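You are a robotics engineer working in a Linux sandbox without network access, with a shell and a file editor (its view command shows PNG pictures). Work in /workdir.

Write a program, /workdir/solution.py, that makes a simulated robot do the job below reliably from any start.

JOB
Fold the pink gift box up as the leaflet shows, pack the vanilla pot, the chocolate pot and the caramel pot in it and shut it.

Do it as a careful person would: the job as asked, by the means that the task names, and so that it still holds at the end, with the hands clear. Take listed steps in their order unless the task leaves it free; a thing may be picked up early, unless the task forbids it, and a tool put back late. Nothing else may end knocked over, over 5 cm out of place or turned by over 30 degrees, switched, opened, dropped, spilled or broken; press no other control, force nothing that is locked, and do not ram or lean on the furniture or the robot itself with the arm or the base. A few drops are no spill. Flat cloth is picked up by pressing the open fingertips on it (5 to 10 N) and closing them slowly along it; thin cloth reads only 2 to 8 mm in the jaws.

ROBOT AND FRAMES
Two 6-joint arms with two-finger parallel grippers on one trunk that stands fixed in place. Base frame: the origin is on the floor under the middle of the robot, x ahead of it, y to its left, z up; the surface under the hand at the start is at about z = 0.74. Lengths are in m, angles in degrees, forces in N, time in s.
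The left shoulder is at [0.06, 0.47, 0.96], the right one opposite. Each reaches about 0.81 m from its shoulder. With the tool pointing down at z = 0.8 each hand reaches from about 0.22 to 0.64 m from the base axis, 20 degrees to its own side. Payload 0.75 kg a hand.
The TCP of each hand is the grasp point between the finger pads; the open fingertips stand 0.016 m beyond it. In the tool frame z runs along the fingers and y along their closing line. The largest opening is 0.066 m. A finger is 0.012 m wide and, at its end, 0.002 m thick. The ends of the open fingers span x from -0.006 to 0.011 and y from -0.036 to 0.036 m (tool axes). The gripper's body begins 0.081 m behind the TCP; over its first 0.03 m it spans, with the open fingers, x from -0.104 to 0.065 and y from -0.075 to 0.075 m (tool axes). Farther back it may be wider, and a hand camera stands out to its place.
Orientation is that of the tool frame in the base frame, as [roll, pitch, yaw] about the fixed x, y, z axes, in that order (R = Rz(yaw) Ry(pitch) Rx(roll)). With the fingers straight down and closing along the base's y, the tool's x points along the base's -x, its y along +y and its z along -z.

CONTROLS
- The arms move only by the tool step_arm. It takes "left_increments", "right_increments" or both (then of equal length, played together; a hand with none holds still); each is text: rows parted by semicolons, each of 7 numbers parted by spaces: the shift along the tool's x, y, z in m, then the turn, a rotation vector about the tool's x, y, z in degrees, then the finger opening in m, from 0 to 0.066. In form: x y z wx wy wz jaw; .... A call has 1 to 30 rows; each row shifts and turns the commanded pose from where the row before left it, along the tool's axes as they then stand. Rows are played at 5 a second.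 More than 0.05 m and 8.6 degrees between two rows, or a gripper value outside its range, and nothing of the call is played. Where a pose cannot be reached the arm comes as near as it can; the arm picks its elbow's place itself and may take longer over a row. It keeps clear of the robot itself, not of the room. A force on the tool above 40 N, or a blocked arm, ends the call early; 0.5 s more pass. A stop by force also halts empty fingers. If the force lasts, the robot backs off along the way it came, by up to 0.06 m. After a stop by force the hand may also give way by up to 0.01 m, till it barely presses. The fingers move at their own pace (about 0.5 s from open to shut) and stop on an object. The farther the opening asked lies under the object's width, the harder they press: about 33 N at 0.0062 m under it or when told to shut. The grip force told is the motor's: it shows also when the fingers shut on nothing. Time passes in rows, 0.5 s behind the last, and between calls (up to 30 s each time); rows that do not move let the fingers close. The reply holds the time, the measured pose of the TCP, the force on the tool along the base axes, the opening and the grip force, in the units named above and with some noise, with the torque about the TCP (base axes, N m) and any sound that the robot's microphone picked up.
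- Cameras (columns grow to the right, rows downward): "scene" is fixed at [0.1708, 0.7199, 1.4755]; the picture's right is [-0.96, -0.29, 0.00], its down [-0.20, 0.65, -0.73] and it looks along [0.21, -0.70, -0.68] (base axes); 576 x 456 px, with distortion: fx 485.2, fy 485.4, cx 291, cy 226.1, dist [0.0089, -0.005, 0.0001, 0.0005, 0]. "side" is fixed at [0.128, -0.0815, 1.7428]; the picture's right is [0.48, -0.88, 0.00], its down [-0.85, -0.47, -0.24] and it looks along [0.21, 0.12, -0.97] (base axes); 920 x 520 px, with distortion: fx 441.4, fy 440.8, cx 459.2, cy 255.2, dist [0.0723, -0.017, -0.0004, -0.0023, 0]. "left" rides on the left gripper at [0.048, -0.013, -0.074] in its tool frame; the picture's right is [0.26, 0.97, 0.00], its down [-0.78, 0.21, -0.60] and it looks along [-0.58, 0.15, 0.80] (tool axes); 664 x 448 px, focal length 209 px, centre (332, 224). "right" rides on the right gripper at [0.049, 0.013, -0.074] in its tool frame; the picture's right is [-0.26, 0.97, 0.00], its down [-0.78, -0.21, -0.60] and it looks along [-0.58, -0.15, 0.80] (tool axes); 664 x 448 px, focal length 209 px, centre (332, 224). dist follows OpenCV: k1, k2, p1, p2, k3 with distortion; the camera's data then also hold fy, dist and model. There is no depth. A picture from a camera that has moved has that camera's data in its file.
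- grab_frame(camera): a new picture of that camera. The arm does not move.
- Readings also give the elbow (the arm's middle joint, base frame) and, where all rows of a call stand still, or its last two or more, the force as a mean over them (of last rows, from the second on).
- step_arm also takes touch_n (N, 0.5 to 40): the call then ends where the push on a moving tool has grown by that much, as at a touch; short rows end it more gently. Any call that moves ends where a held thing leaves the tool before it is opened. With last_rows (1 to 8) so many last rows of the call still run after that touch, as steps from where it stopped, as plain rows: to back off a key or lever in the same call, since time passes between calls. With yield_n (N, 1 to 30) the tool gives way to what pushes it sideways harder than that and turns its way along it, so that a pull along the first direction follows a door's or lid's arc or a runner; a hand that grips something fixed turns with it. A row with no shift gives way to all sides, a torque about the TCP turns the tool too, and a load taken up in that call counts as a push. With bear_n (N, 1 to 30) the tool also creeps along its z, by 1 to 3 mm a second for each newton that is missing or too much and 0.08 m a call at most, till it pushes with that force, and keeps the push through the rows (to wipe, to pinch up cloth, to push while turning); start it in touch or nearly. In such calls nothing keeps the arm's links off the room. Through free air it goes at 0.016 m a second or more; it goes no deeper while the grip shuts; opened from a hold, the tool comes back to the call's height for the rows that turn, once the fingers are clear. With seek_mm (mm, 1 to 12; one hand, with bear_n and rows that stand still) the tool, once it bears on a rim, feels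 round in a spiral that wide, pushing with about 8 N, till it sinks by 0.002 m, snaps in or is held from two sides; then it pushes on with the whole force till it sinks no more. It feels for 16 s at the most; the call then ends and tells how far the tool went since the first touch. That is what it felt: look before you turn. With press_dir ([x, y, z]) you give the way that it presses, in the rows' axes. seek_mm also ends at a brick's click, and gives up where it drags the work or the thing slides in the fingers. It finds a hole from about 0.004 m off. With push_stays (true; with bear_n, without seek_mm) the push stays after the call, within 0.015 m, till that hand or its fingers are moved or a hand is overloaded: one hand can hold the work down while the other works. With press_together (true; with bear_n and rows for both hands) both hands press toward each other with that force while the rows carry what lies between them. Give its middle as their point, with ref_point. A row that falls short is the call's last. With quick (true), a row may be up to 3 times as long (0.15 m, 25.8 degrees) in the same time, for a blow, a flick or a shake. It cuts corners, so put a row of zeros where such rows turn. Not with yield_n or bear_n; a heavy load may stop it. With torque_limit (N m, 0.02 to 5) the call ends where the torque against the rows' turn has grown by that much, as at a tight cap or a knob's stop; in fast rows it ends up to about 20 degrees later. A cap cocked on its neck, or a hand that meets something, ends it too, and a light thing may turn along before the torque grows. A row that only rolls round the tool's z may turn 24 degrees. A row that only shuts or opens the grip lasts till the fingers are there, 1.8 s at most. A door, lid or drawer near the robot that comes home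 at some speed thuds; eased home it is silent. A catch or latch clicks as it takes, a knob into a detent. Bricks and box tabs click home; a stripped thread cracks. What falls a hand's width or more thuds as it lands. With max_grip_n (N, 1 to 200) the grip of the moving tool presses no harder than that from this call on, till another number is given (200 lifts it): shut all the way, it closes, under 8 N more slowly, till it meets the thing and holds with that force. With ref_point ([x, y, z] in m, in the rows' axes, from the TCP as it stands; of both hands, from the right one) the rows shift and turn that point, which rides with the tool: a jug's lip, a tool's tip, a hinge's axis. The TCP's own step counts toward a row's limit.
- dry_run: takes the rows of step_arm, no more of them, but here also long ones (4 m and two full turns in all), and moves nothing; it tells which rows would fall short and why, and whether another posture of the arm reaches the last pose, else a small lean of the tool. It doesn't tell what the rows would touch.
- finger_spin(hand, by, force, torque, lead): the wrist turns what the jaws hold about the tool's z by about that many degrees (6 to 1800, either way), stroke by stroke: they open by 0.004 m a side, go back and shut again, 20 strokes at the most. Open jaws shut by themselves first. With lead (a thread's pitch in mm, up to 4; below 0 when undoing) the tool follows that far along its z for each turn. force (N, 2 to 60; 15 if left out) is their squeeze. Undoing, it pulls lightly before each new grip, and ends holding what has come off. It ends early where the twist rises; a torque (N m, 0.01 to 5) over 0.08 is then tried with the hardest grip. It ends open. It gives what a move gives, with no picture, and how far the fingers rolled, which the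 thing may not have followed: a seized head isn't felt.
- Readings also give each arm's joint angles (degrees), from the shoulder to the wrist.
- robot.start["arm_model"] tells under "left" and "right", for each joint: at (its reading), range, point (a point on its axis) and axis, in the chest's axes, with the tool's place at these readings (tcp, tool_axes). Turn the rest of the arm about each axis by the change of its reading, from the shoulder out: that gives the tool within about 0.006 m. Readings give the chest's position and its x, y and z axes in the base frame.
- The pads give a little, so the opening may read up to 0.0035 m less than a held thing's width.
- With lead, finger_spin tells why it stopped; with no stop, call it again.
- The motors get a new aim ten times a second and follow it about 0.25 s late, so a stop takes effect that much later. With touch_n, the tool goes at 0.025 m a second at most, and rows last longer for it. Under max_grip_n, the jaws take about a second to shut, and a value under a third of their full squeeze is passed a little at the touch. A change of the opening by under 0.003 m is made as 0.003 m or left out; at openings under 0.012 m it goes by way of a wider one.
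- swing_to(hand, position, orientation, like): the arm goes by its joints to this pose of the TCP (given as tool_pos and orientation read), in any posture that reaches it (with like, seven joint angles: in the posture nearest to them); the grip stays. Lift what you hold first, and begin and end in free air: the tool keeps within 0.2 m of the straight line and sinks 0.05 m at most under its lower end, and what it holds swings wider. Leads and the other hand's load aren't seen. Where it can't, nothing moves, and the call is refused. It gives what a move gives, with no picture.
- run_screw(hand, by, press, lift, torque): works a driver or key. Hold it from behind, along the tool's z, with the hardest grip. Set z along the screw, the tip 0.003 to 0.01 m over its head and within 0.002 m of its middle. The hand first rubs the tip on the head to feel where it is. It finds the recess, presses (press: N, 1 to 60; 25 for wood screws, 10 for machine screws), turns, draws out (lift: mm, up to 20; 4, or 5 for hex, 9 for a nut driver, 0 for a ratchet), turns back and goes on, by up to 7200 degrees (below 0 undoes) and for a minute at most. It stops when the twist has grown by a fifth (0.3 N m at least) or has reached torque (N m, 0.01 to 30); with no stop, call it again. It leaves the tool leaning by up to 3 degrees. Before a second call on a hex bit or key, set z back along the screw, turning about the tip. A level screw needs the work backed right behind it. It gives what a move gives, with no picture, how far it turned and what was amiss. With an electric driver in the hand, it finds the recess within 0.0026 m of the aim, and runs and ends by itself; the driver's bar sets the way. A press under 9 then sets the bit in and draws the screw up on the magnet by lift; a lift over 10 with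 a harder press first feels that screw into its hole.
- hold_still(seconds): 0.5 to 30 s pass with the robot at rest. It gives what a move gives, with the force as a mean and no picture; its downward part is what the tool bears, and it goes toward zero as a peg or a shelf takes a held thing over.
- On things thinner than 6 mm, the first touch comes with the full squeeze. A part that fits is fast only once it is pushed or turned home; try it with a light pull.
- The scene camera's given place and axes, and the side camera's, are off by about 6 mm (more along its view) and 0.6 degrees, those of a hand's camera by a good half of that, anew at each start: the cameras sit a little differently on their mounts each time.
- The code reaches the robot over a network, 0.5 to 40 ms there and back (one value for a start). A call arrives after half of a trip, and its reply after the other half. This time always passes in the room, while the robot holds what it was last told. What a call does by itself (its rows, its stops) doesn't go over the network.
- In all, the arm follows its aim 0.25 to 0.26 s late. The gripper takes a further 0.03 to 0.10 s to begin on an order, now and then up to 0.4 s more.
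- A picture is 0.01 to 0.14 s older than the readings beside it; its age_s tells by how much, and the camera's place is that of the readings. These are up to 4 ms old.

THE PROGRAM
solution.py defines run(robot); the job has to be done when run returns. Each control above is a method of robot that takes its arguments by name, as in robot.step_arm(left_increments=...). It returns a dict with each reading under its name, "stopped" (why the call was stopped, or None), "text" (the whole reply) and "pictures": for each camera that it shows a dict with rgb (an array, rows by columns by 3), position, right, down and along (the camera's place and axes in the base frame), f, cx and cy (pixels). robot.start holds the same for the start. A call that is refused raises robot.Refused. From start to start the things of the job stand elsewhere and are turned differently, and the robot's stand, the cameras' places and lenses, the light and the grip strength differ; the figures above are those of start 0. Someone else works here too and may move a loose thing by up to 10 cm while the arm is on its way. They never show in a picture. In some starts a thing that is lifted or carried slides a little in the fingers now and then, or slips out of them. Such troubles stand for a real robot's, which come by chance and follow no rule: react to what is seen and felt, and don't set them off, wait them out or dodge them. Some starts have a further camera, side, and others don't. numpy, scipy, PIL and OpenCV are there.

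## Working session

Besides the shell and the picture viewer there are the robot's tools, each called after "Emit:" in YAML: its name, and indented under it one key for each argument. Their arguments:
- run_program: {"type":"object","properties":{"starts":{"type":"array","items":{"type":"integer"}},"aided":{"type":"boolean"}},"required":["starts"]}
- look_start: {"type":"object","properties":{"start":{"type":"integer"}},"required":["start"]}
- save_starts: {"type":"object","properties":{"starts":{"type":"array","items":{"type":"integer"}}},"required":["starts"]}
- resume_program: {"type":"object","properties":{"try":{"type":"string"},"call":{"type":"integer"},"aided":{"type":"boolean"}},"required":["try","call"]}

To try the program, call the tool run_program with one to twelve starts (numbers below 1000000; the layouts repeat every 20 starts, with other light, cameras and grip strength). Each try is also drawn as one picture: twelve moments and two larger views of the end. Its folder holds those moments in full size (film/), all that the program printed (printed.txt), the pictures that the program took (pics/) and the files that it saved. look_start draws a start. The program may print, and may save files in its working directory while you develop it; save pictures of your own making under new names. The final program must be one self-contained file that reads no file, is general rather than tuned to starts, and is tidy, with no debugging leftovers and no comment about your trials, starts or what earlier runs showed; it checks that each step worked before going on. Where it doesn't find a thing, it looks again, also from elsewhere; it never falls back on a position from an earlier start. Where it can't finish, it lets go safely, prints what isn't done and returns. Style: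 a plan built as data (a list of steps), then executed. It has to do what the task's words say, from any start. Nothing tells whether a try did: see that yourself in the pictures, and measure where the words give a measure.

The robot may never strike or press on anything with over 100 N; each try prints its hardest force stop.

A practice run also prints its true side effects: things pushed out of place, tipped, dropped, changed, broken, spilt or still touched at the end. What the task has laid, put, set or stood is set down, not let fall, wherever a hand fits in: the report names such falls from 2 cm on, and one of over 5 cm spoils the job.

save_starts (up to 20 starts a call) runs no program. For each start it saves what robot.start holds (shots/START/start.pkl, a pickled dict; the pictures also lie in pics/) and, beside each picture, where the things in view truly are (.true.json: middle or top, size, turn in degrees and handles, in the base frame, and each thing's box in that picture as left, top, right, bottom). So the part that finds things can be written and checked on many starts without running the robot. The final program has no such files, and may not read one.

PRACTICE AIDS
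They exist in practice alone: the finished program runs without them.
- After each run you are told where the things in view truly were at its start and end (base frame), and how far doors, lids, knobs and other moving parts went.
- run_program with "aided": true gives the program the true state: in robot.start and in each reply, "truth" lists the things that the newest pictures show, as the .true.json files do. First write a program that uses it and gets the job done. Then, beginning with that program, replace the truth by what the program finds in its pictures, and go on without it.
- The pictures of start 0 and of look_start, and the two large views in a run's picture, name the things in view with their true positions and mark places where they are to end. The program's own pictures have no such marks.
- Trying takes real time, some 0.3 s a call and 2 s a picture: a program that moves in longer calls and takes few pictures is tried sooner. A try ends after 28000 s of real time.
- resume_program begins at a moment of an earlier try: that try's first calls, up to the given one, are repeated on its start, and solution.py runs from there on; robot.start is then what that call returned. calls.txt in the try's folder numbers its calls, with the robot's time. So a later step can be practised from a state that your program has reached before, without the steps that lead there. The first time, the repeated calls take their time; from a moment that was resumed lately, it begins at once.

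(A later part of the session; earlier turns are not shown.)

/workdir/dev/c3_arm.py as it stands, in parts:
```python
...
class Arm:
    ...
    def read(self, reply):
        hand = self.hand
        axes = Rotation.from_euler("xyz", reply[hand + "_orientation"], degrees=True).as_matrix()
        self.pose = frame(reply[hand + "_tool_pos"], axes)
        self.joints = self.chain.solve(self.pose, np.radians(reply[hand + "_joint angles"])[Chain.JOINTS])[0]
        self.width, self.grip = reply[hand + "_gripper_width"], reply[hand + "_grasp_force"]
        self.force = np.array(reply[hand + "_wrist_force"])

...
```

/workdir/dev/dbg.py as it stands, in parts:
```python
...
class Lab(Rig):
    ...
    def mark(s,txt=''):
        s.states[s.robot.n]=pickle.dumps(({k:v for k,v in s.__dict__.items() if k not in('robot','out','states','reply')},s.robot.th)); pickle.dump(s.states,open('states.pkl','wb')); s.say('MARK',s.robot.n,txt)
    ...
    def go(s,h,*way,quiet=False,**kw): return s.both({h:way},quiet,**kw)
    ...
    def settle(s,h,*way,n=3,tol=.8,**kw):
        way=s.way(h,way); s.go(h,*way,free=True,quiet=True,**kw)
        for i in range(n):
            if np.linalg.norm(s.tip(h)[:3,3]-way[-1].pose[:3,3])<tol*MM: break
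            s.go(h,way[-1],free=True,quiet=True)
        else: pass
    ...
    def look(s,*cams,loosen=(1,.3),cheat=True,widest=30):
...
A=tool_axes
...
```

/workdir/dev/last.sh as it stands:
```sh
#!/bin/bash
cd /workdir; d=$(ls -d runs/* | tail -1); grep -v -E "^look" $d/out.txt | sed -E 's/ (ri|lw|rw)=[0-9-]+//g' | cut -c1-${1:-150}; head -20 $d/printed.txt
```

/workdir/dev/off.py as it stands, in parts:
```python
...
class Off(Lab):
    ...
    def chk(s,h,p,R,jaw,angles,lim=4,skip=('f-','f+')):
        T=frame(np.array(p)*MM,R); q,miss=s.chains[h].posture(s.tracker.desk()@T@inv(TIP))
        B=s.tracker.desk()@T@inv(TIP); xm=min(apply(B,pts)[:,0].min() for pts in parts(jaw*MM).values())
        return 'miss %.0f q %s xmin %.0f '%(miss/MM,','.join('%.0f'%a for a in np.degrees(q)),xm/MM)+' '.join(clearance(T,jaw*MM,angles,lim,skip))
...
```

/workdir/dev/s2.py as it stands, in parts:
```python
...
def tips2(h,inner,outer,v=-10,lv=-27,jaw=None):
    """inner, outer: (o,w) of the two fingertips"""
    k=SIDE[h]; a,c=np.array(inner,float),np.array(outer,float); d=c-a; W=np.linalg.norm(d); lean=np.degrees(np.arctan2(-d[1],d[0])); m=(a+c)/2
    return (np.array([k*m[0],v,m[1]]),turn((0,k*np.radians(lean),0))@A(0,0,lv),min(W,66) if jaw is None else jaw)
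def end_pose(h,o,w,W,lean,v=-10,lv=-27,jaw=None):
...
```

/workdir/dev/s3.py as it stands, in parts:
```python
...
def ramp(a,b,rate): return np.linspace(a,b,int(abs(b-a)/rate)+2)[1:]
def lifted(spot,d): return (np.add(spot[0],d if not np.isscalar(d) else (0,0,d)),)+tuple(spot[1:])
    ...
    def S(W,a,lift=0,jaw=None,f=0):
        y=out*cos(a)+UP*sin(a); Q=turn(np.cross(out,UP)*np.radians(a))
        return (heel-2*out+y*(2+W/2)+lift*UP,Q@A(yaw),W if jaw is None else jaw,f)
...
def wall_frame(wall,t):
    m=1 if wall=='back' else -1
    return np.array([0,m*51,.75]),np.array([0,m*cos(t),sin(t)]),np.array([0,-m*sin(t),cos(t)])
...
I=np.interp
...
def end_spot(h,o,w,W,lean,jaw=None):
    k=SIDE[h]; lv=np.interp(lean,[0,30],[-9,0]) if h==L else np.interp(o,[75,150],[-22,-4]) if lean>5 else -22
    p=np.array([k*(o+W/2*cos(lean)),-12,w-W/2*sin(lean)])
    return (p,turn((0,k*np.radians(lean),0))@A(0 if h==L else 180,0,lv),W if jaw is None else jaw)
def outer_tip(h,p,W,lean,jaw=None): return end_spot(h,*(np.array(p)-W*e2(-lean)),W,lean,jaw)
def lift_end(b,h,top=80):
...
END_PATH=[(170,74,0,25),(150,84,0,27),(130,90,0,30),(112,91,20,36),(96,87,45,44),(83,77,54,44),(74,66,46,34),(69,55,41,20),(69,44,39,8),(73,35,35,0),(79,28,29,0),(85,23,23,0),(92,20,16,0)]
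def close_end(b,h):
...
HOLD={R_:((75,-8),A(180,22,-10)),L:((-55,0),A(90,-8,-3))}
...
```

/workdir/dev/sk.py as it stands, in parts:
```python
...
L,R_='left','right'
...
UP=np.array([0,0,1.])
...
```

```bash
/workdir/dev/last.sh 130 | sed -E 's/ (li|lt|rt|lo|ro|L)=[0-9-]+//g'
```

```text
143 r 75,-8,1 e -0.7,0.7,-0.7 F -6,3,20 j0.0/22 | 352,175,741 -93 t0 B=80 F=86 rbe=-1 rfe=-4
MARK 143 
149 l -126,26,33 e -2.3,0.1,-0.0 F -0,5,-6 j0.0/21 | 352,175,741 -93 t0 F=86 lbe=55 lfe=-4 rbe=-1 rfe=-4
150 l -101,18,33 e -1.2,0.2,1.2 F -0,1,1 j0.0/22 | 352,175,741 -93 t0 F=86 lbe=98 lfe=-4 rbe=-1 rfe=-4
151 l -73,33,29 e 0.1,-2.9,-1.8 F -3,-5,2 j0.0/22 | 352,175,741 -93 t0 B=71 F=86 lbe=141 lfe=-4 rbe=-1 rfe=-4
153 l -157,-1,87 e -3.1,0.6,0.6 F 1,6,-3 j0.0/21 | 352,174,741 -93 t0 B=71 F=86 lbe=84 lfe=-4 rbe=-1 rfe=-4
MARK 153 
159 l -126,-22,30 e -0.1,-0.2,-2.1 F -1,-5,2 j0.0/22 | 352,174,741 -93 t0 B=71 F=90 lbe=84 lfe=58 rbe=-1 rfe=-4
160 l -101,-15,30 e -0.9,-1.6,-0.7 F -2,-4,2 j0.0/22 | 352,174,741 -93 t0 B=71 F=84 lbe=84 lfe=99 rbe=-1 rfe=-4
161 l -73,-30,27 e -0.8,1.6,0.4 F 1,5,-5 j0.0/22 | 352,174,741 -93 t0 B=71 F=79 lbe=84 lfe=142 rbe=-1 rfe=-4
163 l -142,-12,95 e 0.7,0.2,1.5 F 0,-0,-4 j0.0/22 | 352,174,741 -93 t0 B=71 F=78 lbe=84 lfe=84 rbe=-1 rfe=-4
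MARK 163 
167 l -55,-0,1 e -0.9,-0.8,-1.0 F 3,4,19 j0.0/23 | 352,174,741 -93 t0 B=71 F=78 lbe=84 lfe=84 rfe=-4
MARK 167 
173 r 126,31,37 e 0.4,3.3,2.0 F 9,-6,3 j0.0/21 | 352,174,741 -93 t0 B=82 F=78 lbe=84 lfe=84 rbe=51 rfe=-4
174 r 101,23,38 e 1.0,-0.0,-2.1 F 10,-5,2 j0.0/22 | 352,174,741 -93 t0 B=78 F=78 lbe=84 lfe=84 rbe=100 rfe=-4
175 r 73,37,32 e -0.8,-2.3,0.0 F 11,-5,2 j0.0/22 | 352,174,741 -93 t0 B=68 F=78 lbe=84 lfe=84 rbe=146 rfe=-4
177 r 142,7,101 e -0.4,-2.3,0.4 F -8,4,-3 j0.0/22 | 352,175,741 -93 t0 B=68 F=78 lbe=84 lfe=84 rbe=87 rfe=-4
MARK 177 
183 r 126,-27,34 e 1.4,2.4,-0.8 F 9,-5,2 j0.0/23 | 352,175,741 -93 t0 B=68 F=91 lbe=84 lfe=84 rbe=87 rfe=53
184 r 101,-19,35 e 0.2,2.7,0.4 F 9,-5,1 j0.0/22 | 352,175,741 -93 t0 B=68 F=84 lbe=84 lfe=84 rbe=87 rfe=99
185 r 73,-34,30 e 0.2,0.5,1.2 F 11,-5,2 j0.0/22 | 352,175,741 -93 t0 B=68 F=78 lbe=84 lfe=84 rbe=87 rfe=148
187 r 142,-16,100 e -0.7,-1.0,-0.6 F -9,5,-4 j0.0/22 | 352,175,741 -93 t0 B=68 F=77 lbe=84 lfe=84 rbe=87 rfe=88
MARK 187 
```

```bash
cd /workdir/dev; cat >> s3.py <<'EOF'
def ear_pinch(wall,t,W=0,up=0,f=0):
    o,e,n=wall_frame(wall,t); m=1 if wall=='back' else -1
    return (o-103.5*X+30*e+32*n+up*UP,A(180,0,(-14 if m>0 else 2)+m*(92-t)*.9),W,f)
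def stand_wall(b,wall,stay=False,top=94):
    t=b.robot.th[wall]['now']; S=lambda *a,**k:ear_pinch(wall,*a,**k)
    b.go(L,S(t,66,75),far=True,free=True,quiet=True); b.look(L,loosen=(2,1))
    b.settle(L,S(t,30,40),S(t,30),n=1)
    b.go(L,*[S(t,W) for W in (15,5,0,0)],max_grip_n=200)
    b.go(L,*[S(a,0,0,I(a,[t,top],[0,3])) for a in ramp(t,top,3)],S(top,0,0,10 if stay else 3))
    if not stay: b.go(L,S(90),S(90,10),S(90,24),S(90,24,60))
EOF
cd ..; cat > solution.py <<'EOF'
import sys; sys.path.insert(0,'/workdir/dev')
from s3 import *
def run(robot):
    b=Lab(robot,('050',187))
    b.go(R_,([200,-30,150],A(95,22,0),66),free=True,quiet=True)
    at,R=HOLD[L]; b.go(L,([*at,1.5],R,0),([*at,120],R,0))
    stand_wall(b,'front'); stand_wall(b,'back',True); b.mark()
    lift_end(b,R_); b.mark()
    close_end(b,R_); b.mark()
EOF
```

```text
(no output)
```

Emit:
resume_program:
  try: "050_start6"
  call: 187
  aided: true

```text
start 6: the program ran to its end; ended at 547 s after 43 calls; force stops 1, the hardest at 40 N; side effects: gift box left back ear is still touched; picture: runs/051_start6/film.png
truly, at the start (base frame, m): pink gift box middle [0.35, 0.163, 0.741], turned -108.0 degrees; vanilla pot middle [0.341, -0.184, 0.771], turned -87.0 degrees; pink gift box inside top [0.354, 0.161, 0.742], turned -108.0 degrees; chocolate pot middle [0.428, -0.161, 0.771], turned -75.0 degrees; caramel pot middle [0.515, -0.138, 0.771], turned -63.0 degrees; pink gift box front wall middle [0.275, 0.187, 0.741], turned to 0.0 degrees (shut 90.0, open 0.0); pink gift box back wall middle [0.425, 0.138, 0.741], turned to -0.0 degrees (shut 90.0, open 0.0); pink gift box right outer wall middle [0.308, 0.035, 0.741], turned to -0.0 degrees (shut 90.0,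 open 0.0); pink gift box right front ear middle [0.237, 0.068, 0.741], turned to -0.0 degrees (shut 90.0, open 0.0); pink gift box right back ear middle [0.384, 0.019, 0.741], turned to 0.0 degrees (shut 90.0, open 0.0); pink gift box right wall top middle [0.299, 0.007, 0.741], turned to -0.0 degrees (shut 90.0, open 0.0); pot board middle [0.428, -0.161, 0.745], turned -75.0 degrees; pink gift box right inner wall middle [0.289, -0.022, 0.741], turned to -0.0 degrees (shut 90.0, open 0.0); pink gift box lid middle [0.499, 0.113, 0.741], turned to -0.0 degrees (shut 90.0, open 0.0); pink gift box left outer wall middle [0.392, 0.29, 0.741], turned to -0.0 degrees (shut 90.0, open 0.0); pink gift box right lid wing middle [0.463, 0.001, 0.741], turned to 0.0 degrees (shut 90.0, open 0.0)
truly, at the end (base frame, m): pink gift box middle [0.359, 0.197, 0.741], turned -93.0 degrees; vanilla pot middle [0.341, -0.184, 0.771], turned -87.0 degrees; pink gift box inside top [0.363, 0.197, 0.742], turned -93.0 degrees; chocolate pot middle [0.428, -0.161, 0.771], turned -75.0 degrees; caramel pot middle [0.515, -0.138, 0.771], turned -63.0 degrees; pink gift box left back ear middle [0.392, 0.297, 0.766], turned to 94.2 degrees (shut 90.0, open 0.0); pink gift box left front ear middle [0.333, 0.304, 0.769], turned to 83.7 degrees (shut 90.0, open 0.0); pink gift box left outer wall middle [0.366, 0.331, 0.741], turned to 0.8 degrees (shut 90.0, open 0.0); pink gift box left wall top middle [0.367, 0.361, 0.742], turned to 0.7 degrees (shut 90.0, open 0.0); pink gift box right inner wall middle [0.351, 0.057, 0.816], turned to 28.3 degrees (shut 90.0, open 0.0); pink gift box left lid wing middle [0.436, 0.311, 0.843], turned to 11.9 degrees (shut 90.0, open 0.0); pink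 gift box left inner wall middle [0.369, 0.388, 0.754], turned to 24.2 degrees (shut 90.0, open 0.0); pink gift box right wall top middle [0.351, 0.055, 0.787], turned to 15.7 degrees (shut 90.0, open 0.0); pink gift box back wall middle [0.408, 0.194, 0.769], turned to 92.3 degrees (shut 90.0, open 0.0); pink gift box right front ear middle [0.322, 0.095, 0.769], turned to 88.1 degrees (shut 90.0, open 0.0); pink gift box right lid wing middle [0.427, 0.075, 0.841], turned to 0.1 degrees (shut 90.0, open 0.0)
truly, parts that move: pink gift box front wall turns from 90 (shut) to 0 (open) degrees: 0 at the start, 0 to 92.2 on the way, 86.4 at the end; pink gift box back wall turns from 90 (shut) to 0 (open) degrees: -0 at the start, -0 to 92.3 on the way, 92.3 at the end; pink gift box right outer wall turns from 90 (shut) to 0 (open) degrees: -0 at the start, -0 to 90.6 on the way, 90 at the end; pink gift box right front ear turns from 90 (shut) to 0 (open) degrees: -0 at the start, -4.5 to 148.6 on the way, 88.1 at the end; pink gift box right back ear turns from 90 (shut) to 0 (open) degrees: 0 at the start, -1.3 to 147.2 on the way, 94.1 at the end; pink gift box right wall top turns from 90 (shut) to 0 (open) degrees: -0 at the start, -1.7 to 30.9 on the way, 15.7 at the end; pink gift box right inner wall turns from 90 (shut) to 0 (open) degrees: -0 at the start, -0 to 55.3 on the way, 28.3 at the end; pink gift box lid turns from 90 (shut) to 0 (open) degrees: -0 at the start, -34.3 to -0 on the way, -33.3 at the end
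```

```bash
/workdir/dev/last.sh 150 | sed -E 's/ (li|lt|lo|L)=[0-9-]+//g'; grep -h "^[0-9]* r" /workdir/runs/051*/out.txt | grep -o -E "^[0-9]+|ri=[0-9-]+" | tr '\n' ' '
```

```text
189 l -55,0,120 e -0.1,1.1,-0.7 F 0,0,-4 j0.0/22 | 352,175,741 -93 t0 B=68 F=77 lbe=84 lfe=84 rfe=88 rt=1
195 l -103,-27,37 e -0.6,-0.6,-1.1 F -2,-1,3 j1.0/28 | 352,174,741 -93 t0 B=68 F=77 lbe=84 lfe=90 rfe=88 rt=1
196 l -104,-17,28 e 0.1,-1.0,0.3 F -2,-7,7 j1.0/28 | 353,173,741 -92 t0 B=68 F=92 lbe=84 lfe=90 rfe=88
197 l -103,-19,91 e 0.4,1.1,1.9 F 0,-0,-5 j23.8/0 | 353,173,741 -92 t0 B=68 F=86 lbe=84 lfe=84 rfe=88
202 l -103,32,40 e -0.8,-0.5,-0.8 F -2,-4,1 j1.0/28 | 353,172,741 -92 t0 B=68 F=86 lbe=91 lfe=84 rfe=88
203 l -104,17,28 e -0.8,-0.9,-0.2 F 0,2,10 j1.0/28 | 352,172,741 -92 t0 B=92 F=86 lbe=90 lfe=84
MARK 203 
208 r 170,-12,45 e 0.1,1.4,2.8 F 6,-5,1 j29.9/0 | 352,172,741 -92 t0 lbe=90 lfe=84 rbe=87 rfe=88 ro=9 rt=8
209 r 184,-12,40 e -3.9,-0.4,3.3 F -9,6,0 j1.0/28 | 352,172,742 -92 t0 lbe=90 lfe=84 rbe=87 rfe=88 ro=9 rt=8
210 r 157,-12,82 e 1.0,-0.5,-0.8 F 9,-5,-1 j1.0/28 | 352,172,745 -92 t2 lbe=90 lfe=84 rbe=88 rfe=88 ro=37 rt=5
211 r 116,-12,100 e 2.2,1.0,0.4 F 12,-4,-1 j1.0/28 | 351,172,744 -92 t1 lbe=90 lfe=84 rfe=88 ro=75 rt=-1
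213 r 163,-15,123 e 0.5,0.4,2.0 F -9,6,-1 j40.1/0 | 351,172,741 -91 t0 B=92 F=86 lbe=90 lfe=84 rt=1
MARK 213 
214 r 195,-12,72 e 0.5,1.5,-0.3 F -1,0,2 j0.0/22 | 351,172,741 -91 t0 B=92 lbe=90 lfe=84 rfe=88 ro=41 rt=1
MISS 0.06451550875544987
220 r 102,-12,58 e 0.6,3.2,2.4 F 3,-2,5 j54.1/0 | 351,172,741 -91 t0 lbe=90 lfe=84 rbe=89 rfe=88 ro=81 rt=12
MISS 0.2716677920122552
221 r 93,-12,53 e 6.7,-1.3,5.6 F 5,-2,5 j46.2/0 | 351,172,741 -91 t0 lbe=90 lfe=84 rbe=89 rfe=89 ro=84 rt=11
MISS 0.33216198152834886
222 r 88,-12,48 e 13.9,5.0,-6.6 F 23,-7,6 j41.1/0 | 346,184,741 -97 t0 lbe=94 lfe=84 rbe=91 rfe=92 ro=90 rt=6
MARK 222 
MISS 0.35614908042572074
223 r 88,-12,41 e 13.6,7.3,0.0 F 29,-9,12 j37.4/0 | 350,190,741 -96 t0 lbe=94 lfe=84 rbe=94 rfe=94 ro=91 rt=21
MISS 0.37191975650387704
224 r 91,-12,35 e 12.9,7.3,7.1 F 33,-11,17 j33.7/0 | 352,192,741 -95 t0 lbe=94 lfe=84 rbe=94 rfe=94 ro=91 rt=31
MISS 0.3697180912187184
225 r 94,-12,28 e 8.5,7.3,13.0 F 7,-1,16 j27.2/0 | 353,193,741 -95 t0 lbe=94 lfe=84 rbe=94 rfe=94 ro=91 rt=30
MISS 0.36789598476551383
226 r 96,-12,23 e 5.6,6.5,15.2 F 16,-4,22 j22.1/0 | 354,193,741 -94 t0 lbe=94 lfe=84 rbe=94 rfe=94 ro=91 rt=30
MISS 0.36624999182423895
227 r 100,-12,20 e 2.4,6.3,15.3 F 9,-3,21 j14.6/0 | 355,192,741 -94 t0 lbe=94 lfe=84 rbe=94 rfe=93 ro=91 rt=29
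MARK 227 
STOP stopped in row 14 (right hand): the force on the tool passed its limit at 40 N (the readings are from after th
MISS 0.36682981975089196
229 r 103,-12,18 e 17.9,13.8,17.0 F -4,1,2 j0.0/0 | 360,196,741 -92 t0 lbe=94 lfe=84 rbe=94 rfe=90 ro=90 rt=15
MISS 0.3840048210112803
230 r 103,-12,110 e 0.3,-7.3,13.4 F -0,-0,-3 j24.1/0 | 359,197,741 -93 t0 B=92 lbe=94 lfe=84 rfe=88 rt=16
MARK 230 
208 ri=42 209 ri=44 210 ri=33 211 ri=15 213 ri=25 214 ri=25 220 ri=55 221 ri=55 222 ri=29 223 ri=28 224 ri=27 225 ri=27 226 ri=27 227 ri=27 229 ri=27 230 ri=28 
```

```bash
cd /workdir/dev; python - <<'EOF'
s=open('s3.py').read()
s=s.replace("lv=np.interp(lean,[0,30],[-9,0]) if h==L else np.interp(o,[75,150],[-22,-4]) if lean>5 else -22","lv=I(lean,[0,30],[-6,0]) if h==L else I(lean,[0,20,44],[-20,-10,0])*I(o,[110,170],[1,.3])")
open('s3.py','w').write(s)
EOF
cat > t2.py <<'EOF'
import sys; sys.path.insert(0,'/workdir/dev')
from off import *
from s3 import *
b=Off('051',213,(.35,.176,-92))
ang={'back':92,'lid':-33,'front':87,'left wing':12,**{f'{h} {w} ear':88 for h in HANDS for w in('front','back')}}
for h in HANDS:
  for P in END_PATH[::1]+[(100,18,6,0)]:
    p,R,W=end_spot(h,*P); print(h,P,b.chk(h,p,R,W,ang,lim=8)[5:90])
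EOF
python t2.py
```

```text
left (170, 74, 0, 25) 0 q 6,9,133,39,42,-26 xmin 281 
left (150, 84, 0, 27) 0 q 9,8,132,41,43,-24 xmin 281 
left (130, 90, 0, 30) 0 q 11,8,132,45,45,-25 xmin 282 
left (112, 91, 20, 36) 0 q 9,11,133,54,46,-35 xmin 282 
left (96, 87, 45, 44) 0 q 6,17,133,66,49,-50 xmin 282 
left (83, 77, 54, 44) 0 q 8,20,133,69,48,-53 xmin 281 
left (74, 66, 46, 34) 0 q 15,17,132,60,39,-37 xmin 280 
left (69, 55, 41, 20) 0 q 25,15,130,36,31,-7 xmin 276 
left (69, 44, 39, 8) 0 q 33,15,127,9,30,24 xmin 270 
left (73, 35, 35, 0) 0 q 38,18,125,-6,33,41 xmin 267 
left (79, 28, 29, 0) 0 q 37,18,125,-7,32,41 xmin 267 d405/lw 7
left (85, 23, 23, 0) 0 q 37,19,126,-7,31,40 xmin 267 d405/L 7 d405/lw 4
left (92, 20, 16, 0) 0 q 36,19,126,-7,30,40 xmin 267 d405/L 7 d405/lw 3
left (100, 18, 6, 0) 0 q 36,20,126,-7,29,40 xmin 267 f+/lfe 0 d405/L 5 d405/lw 1
right (170, 74, 0, 25) 0 q 56,33,91,19,35,-135 xmin 215 
right (150, 84, 0, 27) 0 q 58,34,88,18,34,-132 xmin 212 
right (130, 90, 0, 30) 0 q 59,35,86,19,32,-132 xmin 211 
right (112, 91, 20, 36) 0 q 58,36,88,34,26,-146 xmin 214 
right (96, 87, 45, 44) 3 q 55,39,91,63,25,-175 xmin 222 
right (83, 77, 54, 44) 4 q 56,41,88,64,24,-175 xmin 223 
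right (74, 66, 46, 34) 0 q 60,43,80,26,27,-137 xmin 213 
right (69, 55, 41, 20) 0 q 65,49,65,-2,43,-110 xmin 200 
right (69, 44, 39, 8) 0 q 68,57,50,-14,61,-103 xmin 187 
right (73, 35, 35, 0) 0 q 71,65,35,-20,74,-103 xmin 179 
right (79, 28, 29, 0) 0 q 70,65,38,-20,72,-102 xmin 179 
right (85, 23, 23, 0) 0 q 70,64,40,-20,71,-102 xmin 179 
right (92, 20, 16, 0) 0 q 70,63,43,-20,69,-101 xmin 179 
right (100, 18, 6, 0) 0 q 70,62,45,-21,68,-101 xmin 179 f+/rfe 0
```

```bash
cd /workdir/dev; python - <<'EOF'
s=open('s3.py').read()
s=s.replace("I(lean,[0,30],[-6,0]) if h==L","I(lean,[0,30],[-11,0]) if h==L").replace("A(0 if h==L else 180,0,lv)","A(0,0,lv)")
open('s3.py','w').write(s)
EOF
python t2.py | awk 'NR%2==0'; cd ..; cat > solution.py <<'EOF'
import sys; sys.path.insert(0,'/workdir/dev')
from s3 import *
def run(robot):
    b=Lab(robot,('051',213))
    b.go(R_,lifted(end_spot(R_,195,72,0,25),70),far=True,free=True)
    close_end(b,R_); b.mark()
EOF
```

```text
left (150, 84, 0, 27) 0 q 9,8,133,41,43,-25 xmin 280 
left (112, 91, 20, 36) 0 q 9,11,133,54,46,-35 xmin 282 
left (83, 77, 54, 44) 0 q 8,20,133,69,48,-53 xmin 281 
left (69, 55, 41, 20) 0 q 26,14,131,37,29,-8 xmin 273 
left (73, 35, 35, 0) 0 q 40,16,128,-14,28,50 xmin 258 
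left (85, 23, 23, 0) 0 q 39,18,129,-15,25,50 xmin 258 
left (100, 18, 6, 0) 0 q 38,18,130,-16,24,50 xmin 258 f+/lfe 0
right (150, 84, 0, 27) 0 q 57,34,87,18,35,47 xmin 261 
right (112, 91, 20, 36) 0 q 57,36,87,34,27,34 xmin 263 
right (83, 77, 54, 44) 0 q 55,42,87,63,25,5 xmin 269 
right (69, 55, 41, 20) 0 q 64,49,64,-2,44,69 xmin 252 
right (73, 35, 35, 0) 0 q 70,66,33,-20,75,76 xmin 237 
right (85, 23, 23, 0) 0 q 70,64,38,-20,72,77 xmin 236 
right (100, 18, 6, 0) 0 q 70,63,43,-20,69,78 xmin 236 f-/rfe 0
```

Emit:
resume_program:
  try: "051_start6"
  call: 213
  aided: true

```text
start 6: the program ran to its end; ended at 513 s after 15 calls; force stops 0; side effects: gift box left back ear is still touched; gift box right side is still touched; gift box right inner is still touched; picture: runs/052_start6/film.png
truly, at the start (base frame, m): pink gift box middle [0.35, 0.163, 0.741], turned -108.0 degrees; vanilla pot middle [0.341, -0.184, 0.771], turned -87.0 degrees; pink gift box inside top [0.354, 0.161, 0.742], turned -108.0 degrees; chocolate pot middle [0.428, -0.161, 0.771], turned -75.0 degrees; caramel pot middle [0.515, -0.138, 0.771], turned -63.0 degrees; pink gift box front wall middle [0.275, 0.187, 0.741], turned to 0.0 degrees (shut 90.0, open 0.0); pink gift box back wall middle [0.425, 0.138, 0.741], turned to -0.0 degrees (shut 90.0, open 0.0); pink gift box right outer wall middle [0.308, 0.035, 0.741], turned to -0.0 degrees (shut 90.0, open 0.0); pink gift box right front ear middle [0.237, 0.068, 0.741], turned to -0.0 degrees (shut 90.0, open 0.0); pink gift box right back ear middle [0.384, 0.019, 0.741], turned to 0.0 degrees (shut 90.0, open 0.0); pink gift box right wall top middle [0.299, 0.007, 0.741], turned to -0.0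 degrees (shut 90.0, open 0.0); pot board middle [0.428, -0.161, 0.745], turned -75.0 degrees; pink gift box right inner wall middle [0.289, -0.022, 0.741], turned to -0.0 degrees (shut 90.0, open 0.0); pink gift box lid middle [0.499, 0.113, 0.741], turned to -0.0 degrees (shut 90.0, open 0.0); pink gift box left outer wall middle [0.392, 0.29, 0.741], turned to -0.0 degrees (shut 90.0, open 0.0); pink gift box right lid wing middle [0.463, 0.001, 0.741], turned to 0.0 degrees (shut 90.0, open 0.0)
truly, at the end (base frame, m): pink gift box middle [0.352, 0.172, 0.741], turned -91.0 degrees; vanilla pot middle [0.341, -0.184, 0.771], turned -87.0 degrees; pink gift box inside top [0.356, 0.172, 0.742], turned -91.0 degrees; chocolate pot middle [0.428, -0.161, 0.771], turned -75.0 degrees; caramel pot middle [0.515, -0.138, 0.771], turned -63.0 degrees; pink gift box right inner wall middle [0.35, 0.078, 0.775], turned to 137.0 degrees (shut 90.0, open 0.0); pink gift box right outer wall middle [0.35, 0.067, 0.769], turned to 90.4 degrees (shut 90.0, open 0.0); pink gift box right wall top middle [0.35, 0.068, 0.799], turned to 24.3 degrees (shut 90.0, open 0.0); pink gift box right front ear middle [0.319, 0.07, 0.769], turned to 90.1 degrees (shut 90.0, open 0.0); pink gift box left back ear middle [0.382, 0.275, 0.767], turned to 89.5 degrees (shut 90.0, open 0.0); pink gift box left front ear middle [0.324, 0.279, 0.769], turned to 83.8 degrees (shut 90.0, open 0.0); pink gift box right back ear middle [0.378, 0.068, 0.767], turned to 90.0 degrees (shut 90.0, open 0.0); pink gift box left outer wall middle [0.355, 0.306, 0.741], turned to 0.9 degrees (shut 90.0, open 0.0); pink gift box left wall top middle [0.356, 0.337, 0.742], turned to 0.8 degrees (shut 90.0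, open 0.0); pink gift box left lid wing middle [0.427, 0.289, 0.843], turned to 11.9 degrees (shut 90.0, open 0.0); pink gift box left inner wall middle [0.356, 0.364, 0.754], turned to 24.2 degrees (shut 90.0, open 0.0)
truly, parts that move: pink gift box front wall turns from 90 (shut) to 0 (open) degrees: 0 at the start, 0 to 92.2 on the way, 86.4 at the end; pink gift box back wall turns from 90 (shut) to 0 (open) degrees: -0 at the start, -0 to 92.2 on the way, 92.2 at the end; pink gift box right outer wall turns from 90 (shut) to 0 (open) degrees: -0 at the start, -0 to 90.5 on the way, 90.4 at the end; pink gift box right front ear turns from 90 (shut) to 0 (open) degrees: -0 at the start, -0 to 91.3 on the way, 90.1 at the end; pink gift box right back ear turns from 90 (shut) to 0 (open) degrees: 0 at the start, 0 to 91.7 on the way, 90 at the end; pink gift box right wall top turns from 90 (shut) to 0 (open) degrees: -0 at the start, -1.7 to 24.3 on the way, 24.3 at the end; pink gift box right inner wall turns from 90 (shut) to 0 (open) degrees: -0 at the start, -0 to 139.5 on the way, 137 at the end; pink gift box lid turns from 90 (shut) to 0 (open) degrees: -0 at the start, -33.4 to -0 on the way, -33.3 at the end
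```

```bash
cd /workdir; cat > dev/last.sh <<'EOF'
#!/bin/bash
# usage: last.sh [width] [names to drop]
cd /workdir; d=$(ls -d runs/* | tail -1); grep -v -E "^look" $d/out.txt | sed -E "s/ (${2:-zz})=[0-9-]+//g" | cut -c1-${1:-150}; head -20 $d/printed.txt
EOF
dev/last.sh 170 'li|lt|lo|lw|rw|L|lfe|lbe'
```

```text
214 r 195,-12,142 e -0.5,0.8,2.2 F -7,5,-1 j0.0/22 | 351,172,741 -91 t0 B=92 F=86 ri=25 rt=1
215 r 195,-12,72 e -1.5,1.6,1.2 F -2,1,3 j0.0/22 | 351,172,741 -91 t0 B=92 rfe=88 ri=25 ro=41 rt=1
221 r 102,-12,58 e -0.9,-0.4,1.8 F 6,-4,4 j54.1/1 | 351,172,741 -91 t0 rbe=89 rfe=88 ri=56 ro=80 rt=12
222 r 93,-12,53 e -0.2,-0.4,-0.1 F 7,-4,3 j46.2/0 | 351,172,741 -91 t0 rbe=89 rfe=89 ri=73 ro=84 rt=14
223 r 88,-12,48 e -0.5,-0.2,0.6 F 8,-3,2 j41.5/0 | 351,172,741 -91 t0 rbe=89 rfe=89 ri=86 ro=90 rt=13
MARK 223 
224 r 88,-12,41 e -1.8,0.6,4.2 F 11,-5,4 j38.4/0 | 351,172,741 -91 t0 rbe=90 rfe=90 ri=98 ro=90 rt=11
225 r 91,-12,35 e -0.6,0.6,4.0 F 12,-5,3 j35.4/0 | 351,172,741 -91 t0 rbe=90 rfe=91 ri=112 ro=90 rt=14
226 r 94,-12,28 e -1.4,0.8,-1.4 F 1,0,2 j27.2/0 | 352,172,741 -91 t0 rbe=92 rfe=91 ri=132 ro=90 rt=13
227 r 96,-12,23 e -2.4,0.5,0.1 F -11,5,-4 j23.5/0 | 352,172,741 -91 t0 rbe=92 rfe=91 ri=140 ro=90 rt=13
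STOP stopped in row 2 (right hand): the held thing left the tool; the commanded pose is now the measured one
228 r 100,-12,20 e -3.4,1.6,3.1 F 8,-2,1 j16.3/2 | 352,172,741 -91 t0 rbe=90 rfe=90 ri=137 ro=90 rt=24
MARK 228 
```

```bash
cd /workdir; ls; wc -l dev/*.py; cat dev/c1_model.py
```

```text
dev
pics
runs
shots
solution.py
start0
    25 dev/an1.py
    21 dev/an2.py
    36 dev/an3.py
    26 dev/an4.py
    29 dev/an5.py
    46 dev/box0.py
   207 dev/c1_model.py
   289 dev/c2_vision.py
   183 dev/c3_arm.py
    24 dev/cam.py
   106 dev/dbg.py
    50 dev/fing.py
    30 dev/kin.py
    31 dev/lib0.py
    72 dev/lib1.py
     9 dev/mont.py
    56 dev/off.py
   205 dev/s2.py
   160 dev/s3.py
    16 dev/show.py
   158 dev/sk.py
    32 dev/t1.py
     8 dev/t2.py
    16 dev/test1.py
  1835 total
import cv2
import numpy as np
from scipy.spatial.transform import Rotation

MM = 0.001
HANDS = ("left", "right")
TABLE_Z = 0.74
inv = np.linalg.inv


# ---------------------------------------------------------------- geometry

def unit(v):
    v = np.asarray(v, float)
    return v / (np.linalg.norm(v, axis=-1, keepdims=True) + 1e-12)


def turn(rotvec):
    return cv2.Rodrigues(np.asarray(rotvec, float))[0]


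def turn_of(matrix):
    return Rotation.from_matrix(matrix[:3, :3]).as_rotvec()


def frame(position=(0, 0, 0), axes=np.eye(3)):
    pose = np.eye(4)
    pose[:3, :3], pose[:3, 3] = axes, position
    return pose


def hinge(point, axis, angle):
    axes = turn(axis * angle)
    return frame(point - axes @ point, axes)


def apply(pose, points):
    return np.asarray(points) @ pose[:3, :3].T + pose[:3, 3]


def twists_of(pose):
    """Six rows (spin, velocity): shifts along the pose's axes, then turns about them."""
    axes = pose[:3, :3].T
    return np.block([[np.zeros((3, 3)), axes], [axes, np.cross(pose[:3, 3], axes)]])


def nudge(six):
    return frame(six[:3], turn(six[3:]))


def corners(x, y, z):
    return np.array([(a, b, c) for a in x for b in y for c in z], float)


# ---------------------------------------------------------------- the box
# Box frame: u to the right, v to the back, w up, from the table under the floor's middle.

CARD = 1.5 * MM


class Panel:
    def __init__(self, name, parent, outline, mirror=(1, 1)):
        """The outline (mm, on the flat blank) begins with the crease to the parent."""
        self.name, self.parent = name, parent
        flat = np.array(outline, float) * mirror * MM
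        self.outline = np.c_[flat, np.full(len(flat), CARD / 2)]
        self.middle = self.outline.mean(0)
        along = unit(np.roll(self.outline, -1, 0) - self.outline)
        outward = np.cross(along, (0, 0, 1))
        self.outward = outward * np.sign(((self.outline - self.middle) * outward).sum(1))[:, None]
        self.pivot, self.axis = self.outline[0], np.cross(-self.outward[0], (0, 0, 1))


def make_panels():
    wall = [(-103.5, 51), (103.5, 51), (103.5, 106.8), (-103.5, 106.8)]
    ear = [(103.5, 53.8), (103.5, 105), (126, 104.7), (151, 90.3), (151, 56.5), (148.5, 54)]
    wing = [(97.5, 202), (97.5, 108), (110, 112), (124, 121.5), (136.5, 136), (146.8, 153), (146.8, 185)]
    tuck = [(94.2, 206), (94.2, 238), (91.5, 247), (85, 254), (76, 257)]
    panels = [
        Panel("floor", None, [(-105.8, -51), (105.8, -51), (105.8, 51), (-105.8, 51)]),
        Panel("front", "floor", wall, (1, -1)),
        Panel("back", "floor", wall),
        Panel("lid", "back", [(-97.5, 106.8), (97.5, 106.8), (97.5, 206), (-97.5, 206)]),
        Panel("tuck", "lid", [(-94.2, 206)] + tuck + [(-u, v) for u, v in tuck[:0:-1]]),
    ]
    for side, s in zip(HANDS, (-1, 1)):
        panels += [
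            Panel(side + " front ear", "front", ear, (s, -1)),
            Panel(side + " back ear", "back", ear, (s, 1)),
            Panel(side + " outer", "floor", [(105.8, -51.5), (105.8, 51.5), (161.7, 51.5), (161.7, -51.5)], (s, 1)),
            Panel(side + " top", side + " outer", [(161.7, -49), (161.7, 49), (166.7, 49), (166.7, -49)], (s, 1)),
            Panel(side + " inner", side + " top", [(166.7, -49), (166.7, 49), (221, 46), (221, -46)], (s, 1)),
            Panel(side + " wing", "lid", wing, (s, 1)),
        ]
    return panels


PANELS = make_panels()
INDEX = {p.name: i for i, p in enumerate(PANELS)}


def make_carries():
    """carries[i, j]: folding panel i takes panel j along."""
    carries = np.eye(len(PANELS), dtype=bool)
    for j, panel in enumerate(PANELS[1:], 1):
        carries[:, j] |= carries[:, INDEX[panel.parent]]
    return carries


CARRIES = make_carries()


def panel_poses(base, angles):
    poses = [base]
    for panel, angle in zip(PANELS[1:], angles):
        poses.append(poses[INDEX[panel.parent]] @ hinge(panel.pivot, panel.axis, angle))
    return np.array(poses)


def make_rims(spacing=4 * MM):
    """Points along all panel borders: place, outward way, panel, and the panel joined there (or -1)."""
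    rims = []
    for i, panel in enumerate(PANELS):
        for k, (a, b) in enumerate(zip(panel.outline, np.roll(panel.outline, -1, 0))):
            count = int(np.linalg.norm(b - a) / spacing)
            for share in (np.arange(count) + 0.5) / max(count, 1):
                point = a + share * (b - a)
                probe = point + panel.outward[k] * 0.5 * MM
                joined = [j for j, other in enumerate(PANELS)
                          if j != i and (((probe - other.outline) * other.outward).sum(1) < 0).all()]
                thumb_notch = panel.name == "front" and k == 2 and abs(point[0]) < 11 * MM
                tab = panel.name.endswith("inner") and k == 2 and abs(point[1]) < 10 * MM
                if not (thumb_notch or tab):
                    rims.append((point, panel.outward[k], i, joined[0] if joined else -1))
    return [np.array(column) for column in zip(*rims)]


RIM_POINT, RIM_OUT, RIM_PANEL, RIM_JOINED = make_rims()


def ray_hits(poses, eye, points):
    """For each panel and point: where the ray from the eye meets the panel (1 at the point), else inf."""
    hits = np.full((len(PANELS), len(points)), np.inf)
    for i, (panel, pose) in enumerate(zip(PANELS, poses)):
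        back = inv(pose)
        start = apply(back, eye)
        way = apply(back, points) - start
        reach = (CARD / 2 - start[2]) / (way[:, 2] + 1e-12)
        met = start + reach[:, None] * way
        inside = (met @ panel.outward.T <= (panel.outline * panel.outward).sum(1)).all(1) & (reach > 0)
        hits[i, inside] = reach[inside]
    return hits


# ---------------------------------------------------------------- the robot

TIP = frame(np.array([3.3, 0, 17.5]) * MM)
FINGER = np.array([(8.3, 0, 17.5), (-1.6, 0, 17.5), (8.3, 2.5, 17.5), (-1.6, 2.5, 17.5), (20, 26.5, -38),
                   (-22, 26.5, -38), (-27, 7, -50), (-27, 27, -50), (25, 7.5, -54), (25, 27, -54)]) * MM
CARRIAGE = corners((-20, 20), (7.5, 28), (-54, -71)) * MM
BODY = [corners((-30, 28), (-75, 75), (-81, -105)) * MM, corners((-104, -55), (-22, 22), (-85, -140)) * MM,
        corners((-60, 30), (-28, 28), (-100, -190)) * MM, corners((30, 65), (-26, 26), (-66, -98)) * MM]
FINGER_EDGES = np.array([[(-2.8, 0.5, 14.2), (-23.8, 6.4, -42.4)], [(6.3, 0.2, 17.5), (0.4, 0.2, 17.5)],
                         [(8.4, 4.2, 15.0), (14.5, 16.8, -14.9)]]) * MM


class Chain:
    """The six moving joints of one arm."""
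    JOINTS = [0, 1, 3, 4, 5, 6]

    def __init__(self, model, chest):
        self.rest = np.radians(model["at"])[self.JOINTS]
        self.limits = np.radians(model["range"])[self.JOINTS]
        self.points = apply(chest, np.array(model["point"])[self.JOINTS])
        self.axes = unit(np.array(model["axis"])[self.JOINTS]) @ chest[:3, :3].T
        self.tool = chest @ frame(model["tcp"], Rotation.from_matrix(np.transpose(model["tool_axes"])).as_matrix())

    def forward(self, joints):
        """Tool pose, and a point and the axis of each joint."""
        pose, points, axes = np.eye(4), [], []
        for point, axis, angle in zip(self.points, self.axes, joints - self.rest):
            points.append(apply(pose, point))
            axes.append(pose[:3, :3] @ axis)
            pose = pose @ hinge(point, axis, angle)
        return pose @ self.tool, np.array(points), np.array(axes)

    def solve(self, goal, joints):
        """Joint angles near the given ones for a tool pose, and by how much they miss it (m)."""
        joints = np.array(joints, float)
        for _ in range(50):
            pose, points, axes = self.forward(joints)
            miss = np.r_[goal[:3, 3] - pose[:3, 3], 0.2 * turn_of(goal[:3, :3] @ pose[:3, :3].T)]
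            if np.linalg.norm(miss) < 2e-5:
                break
            jacobian = np.vstack([np.cross(axes, pose[:3, 3] - points).T, 0.2 * axes.T])
            step = jacobian.T @ np.linalg.solve(jacobian @ jacobian.T + 2e-5 * np.eye(6), miss)
            joints = np.clip(joints + step * min(1, 0.25 / np.abs(step).max()), *self.limits.T)
        return joints, np.linalg.norm(miss)

    def posture(self, goal):
        """Joint angles for a tool pose, with the elbow up and the wrist unflipped."""
        way = goal[:3, 3] - 0.15 * goal[:3, 2] - self.points[0]
        side = np.sign(self.points[0][1])
        seed = np.r_[-side * np.arctan2(way[1], way[0]), np.radians([25, 100, 0, 55, 0])]
        seed[5] = turn_of(inv(self.forward(seed)[0]) @ goal) @ self.tool[:3, :3].T @ self.axes[5]
        tries = [self.solve(goal, seed + (0, 0, 0, 0, 0, shift)) for shift in (0, -2 * np.pi * np.sign(seed[5]))]
        return min(tries, key=lambda found: found[1])
```

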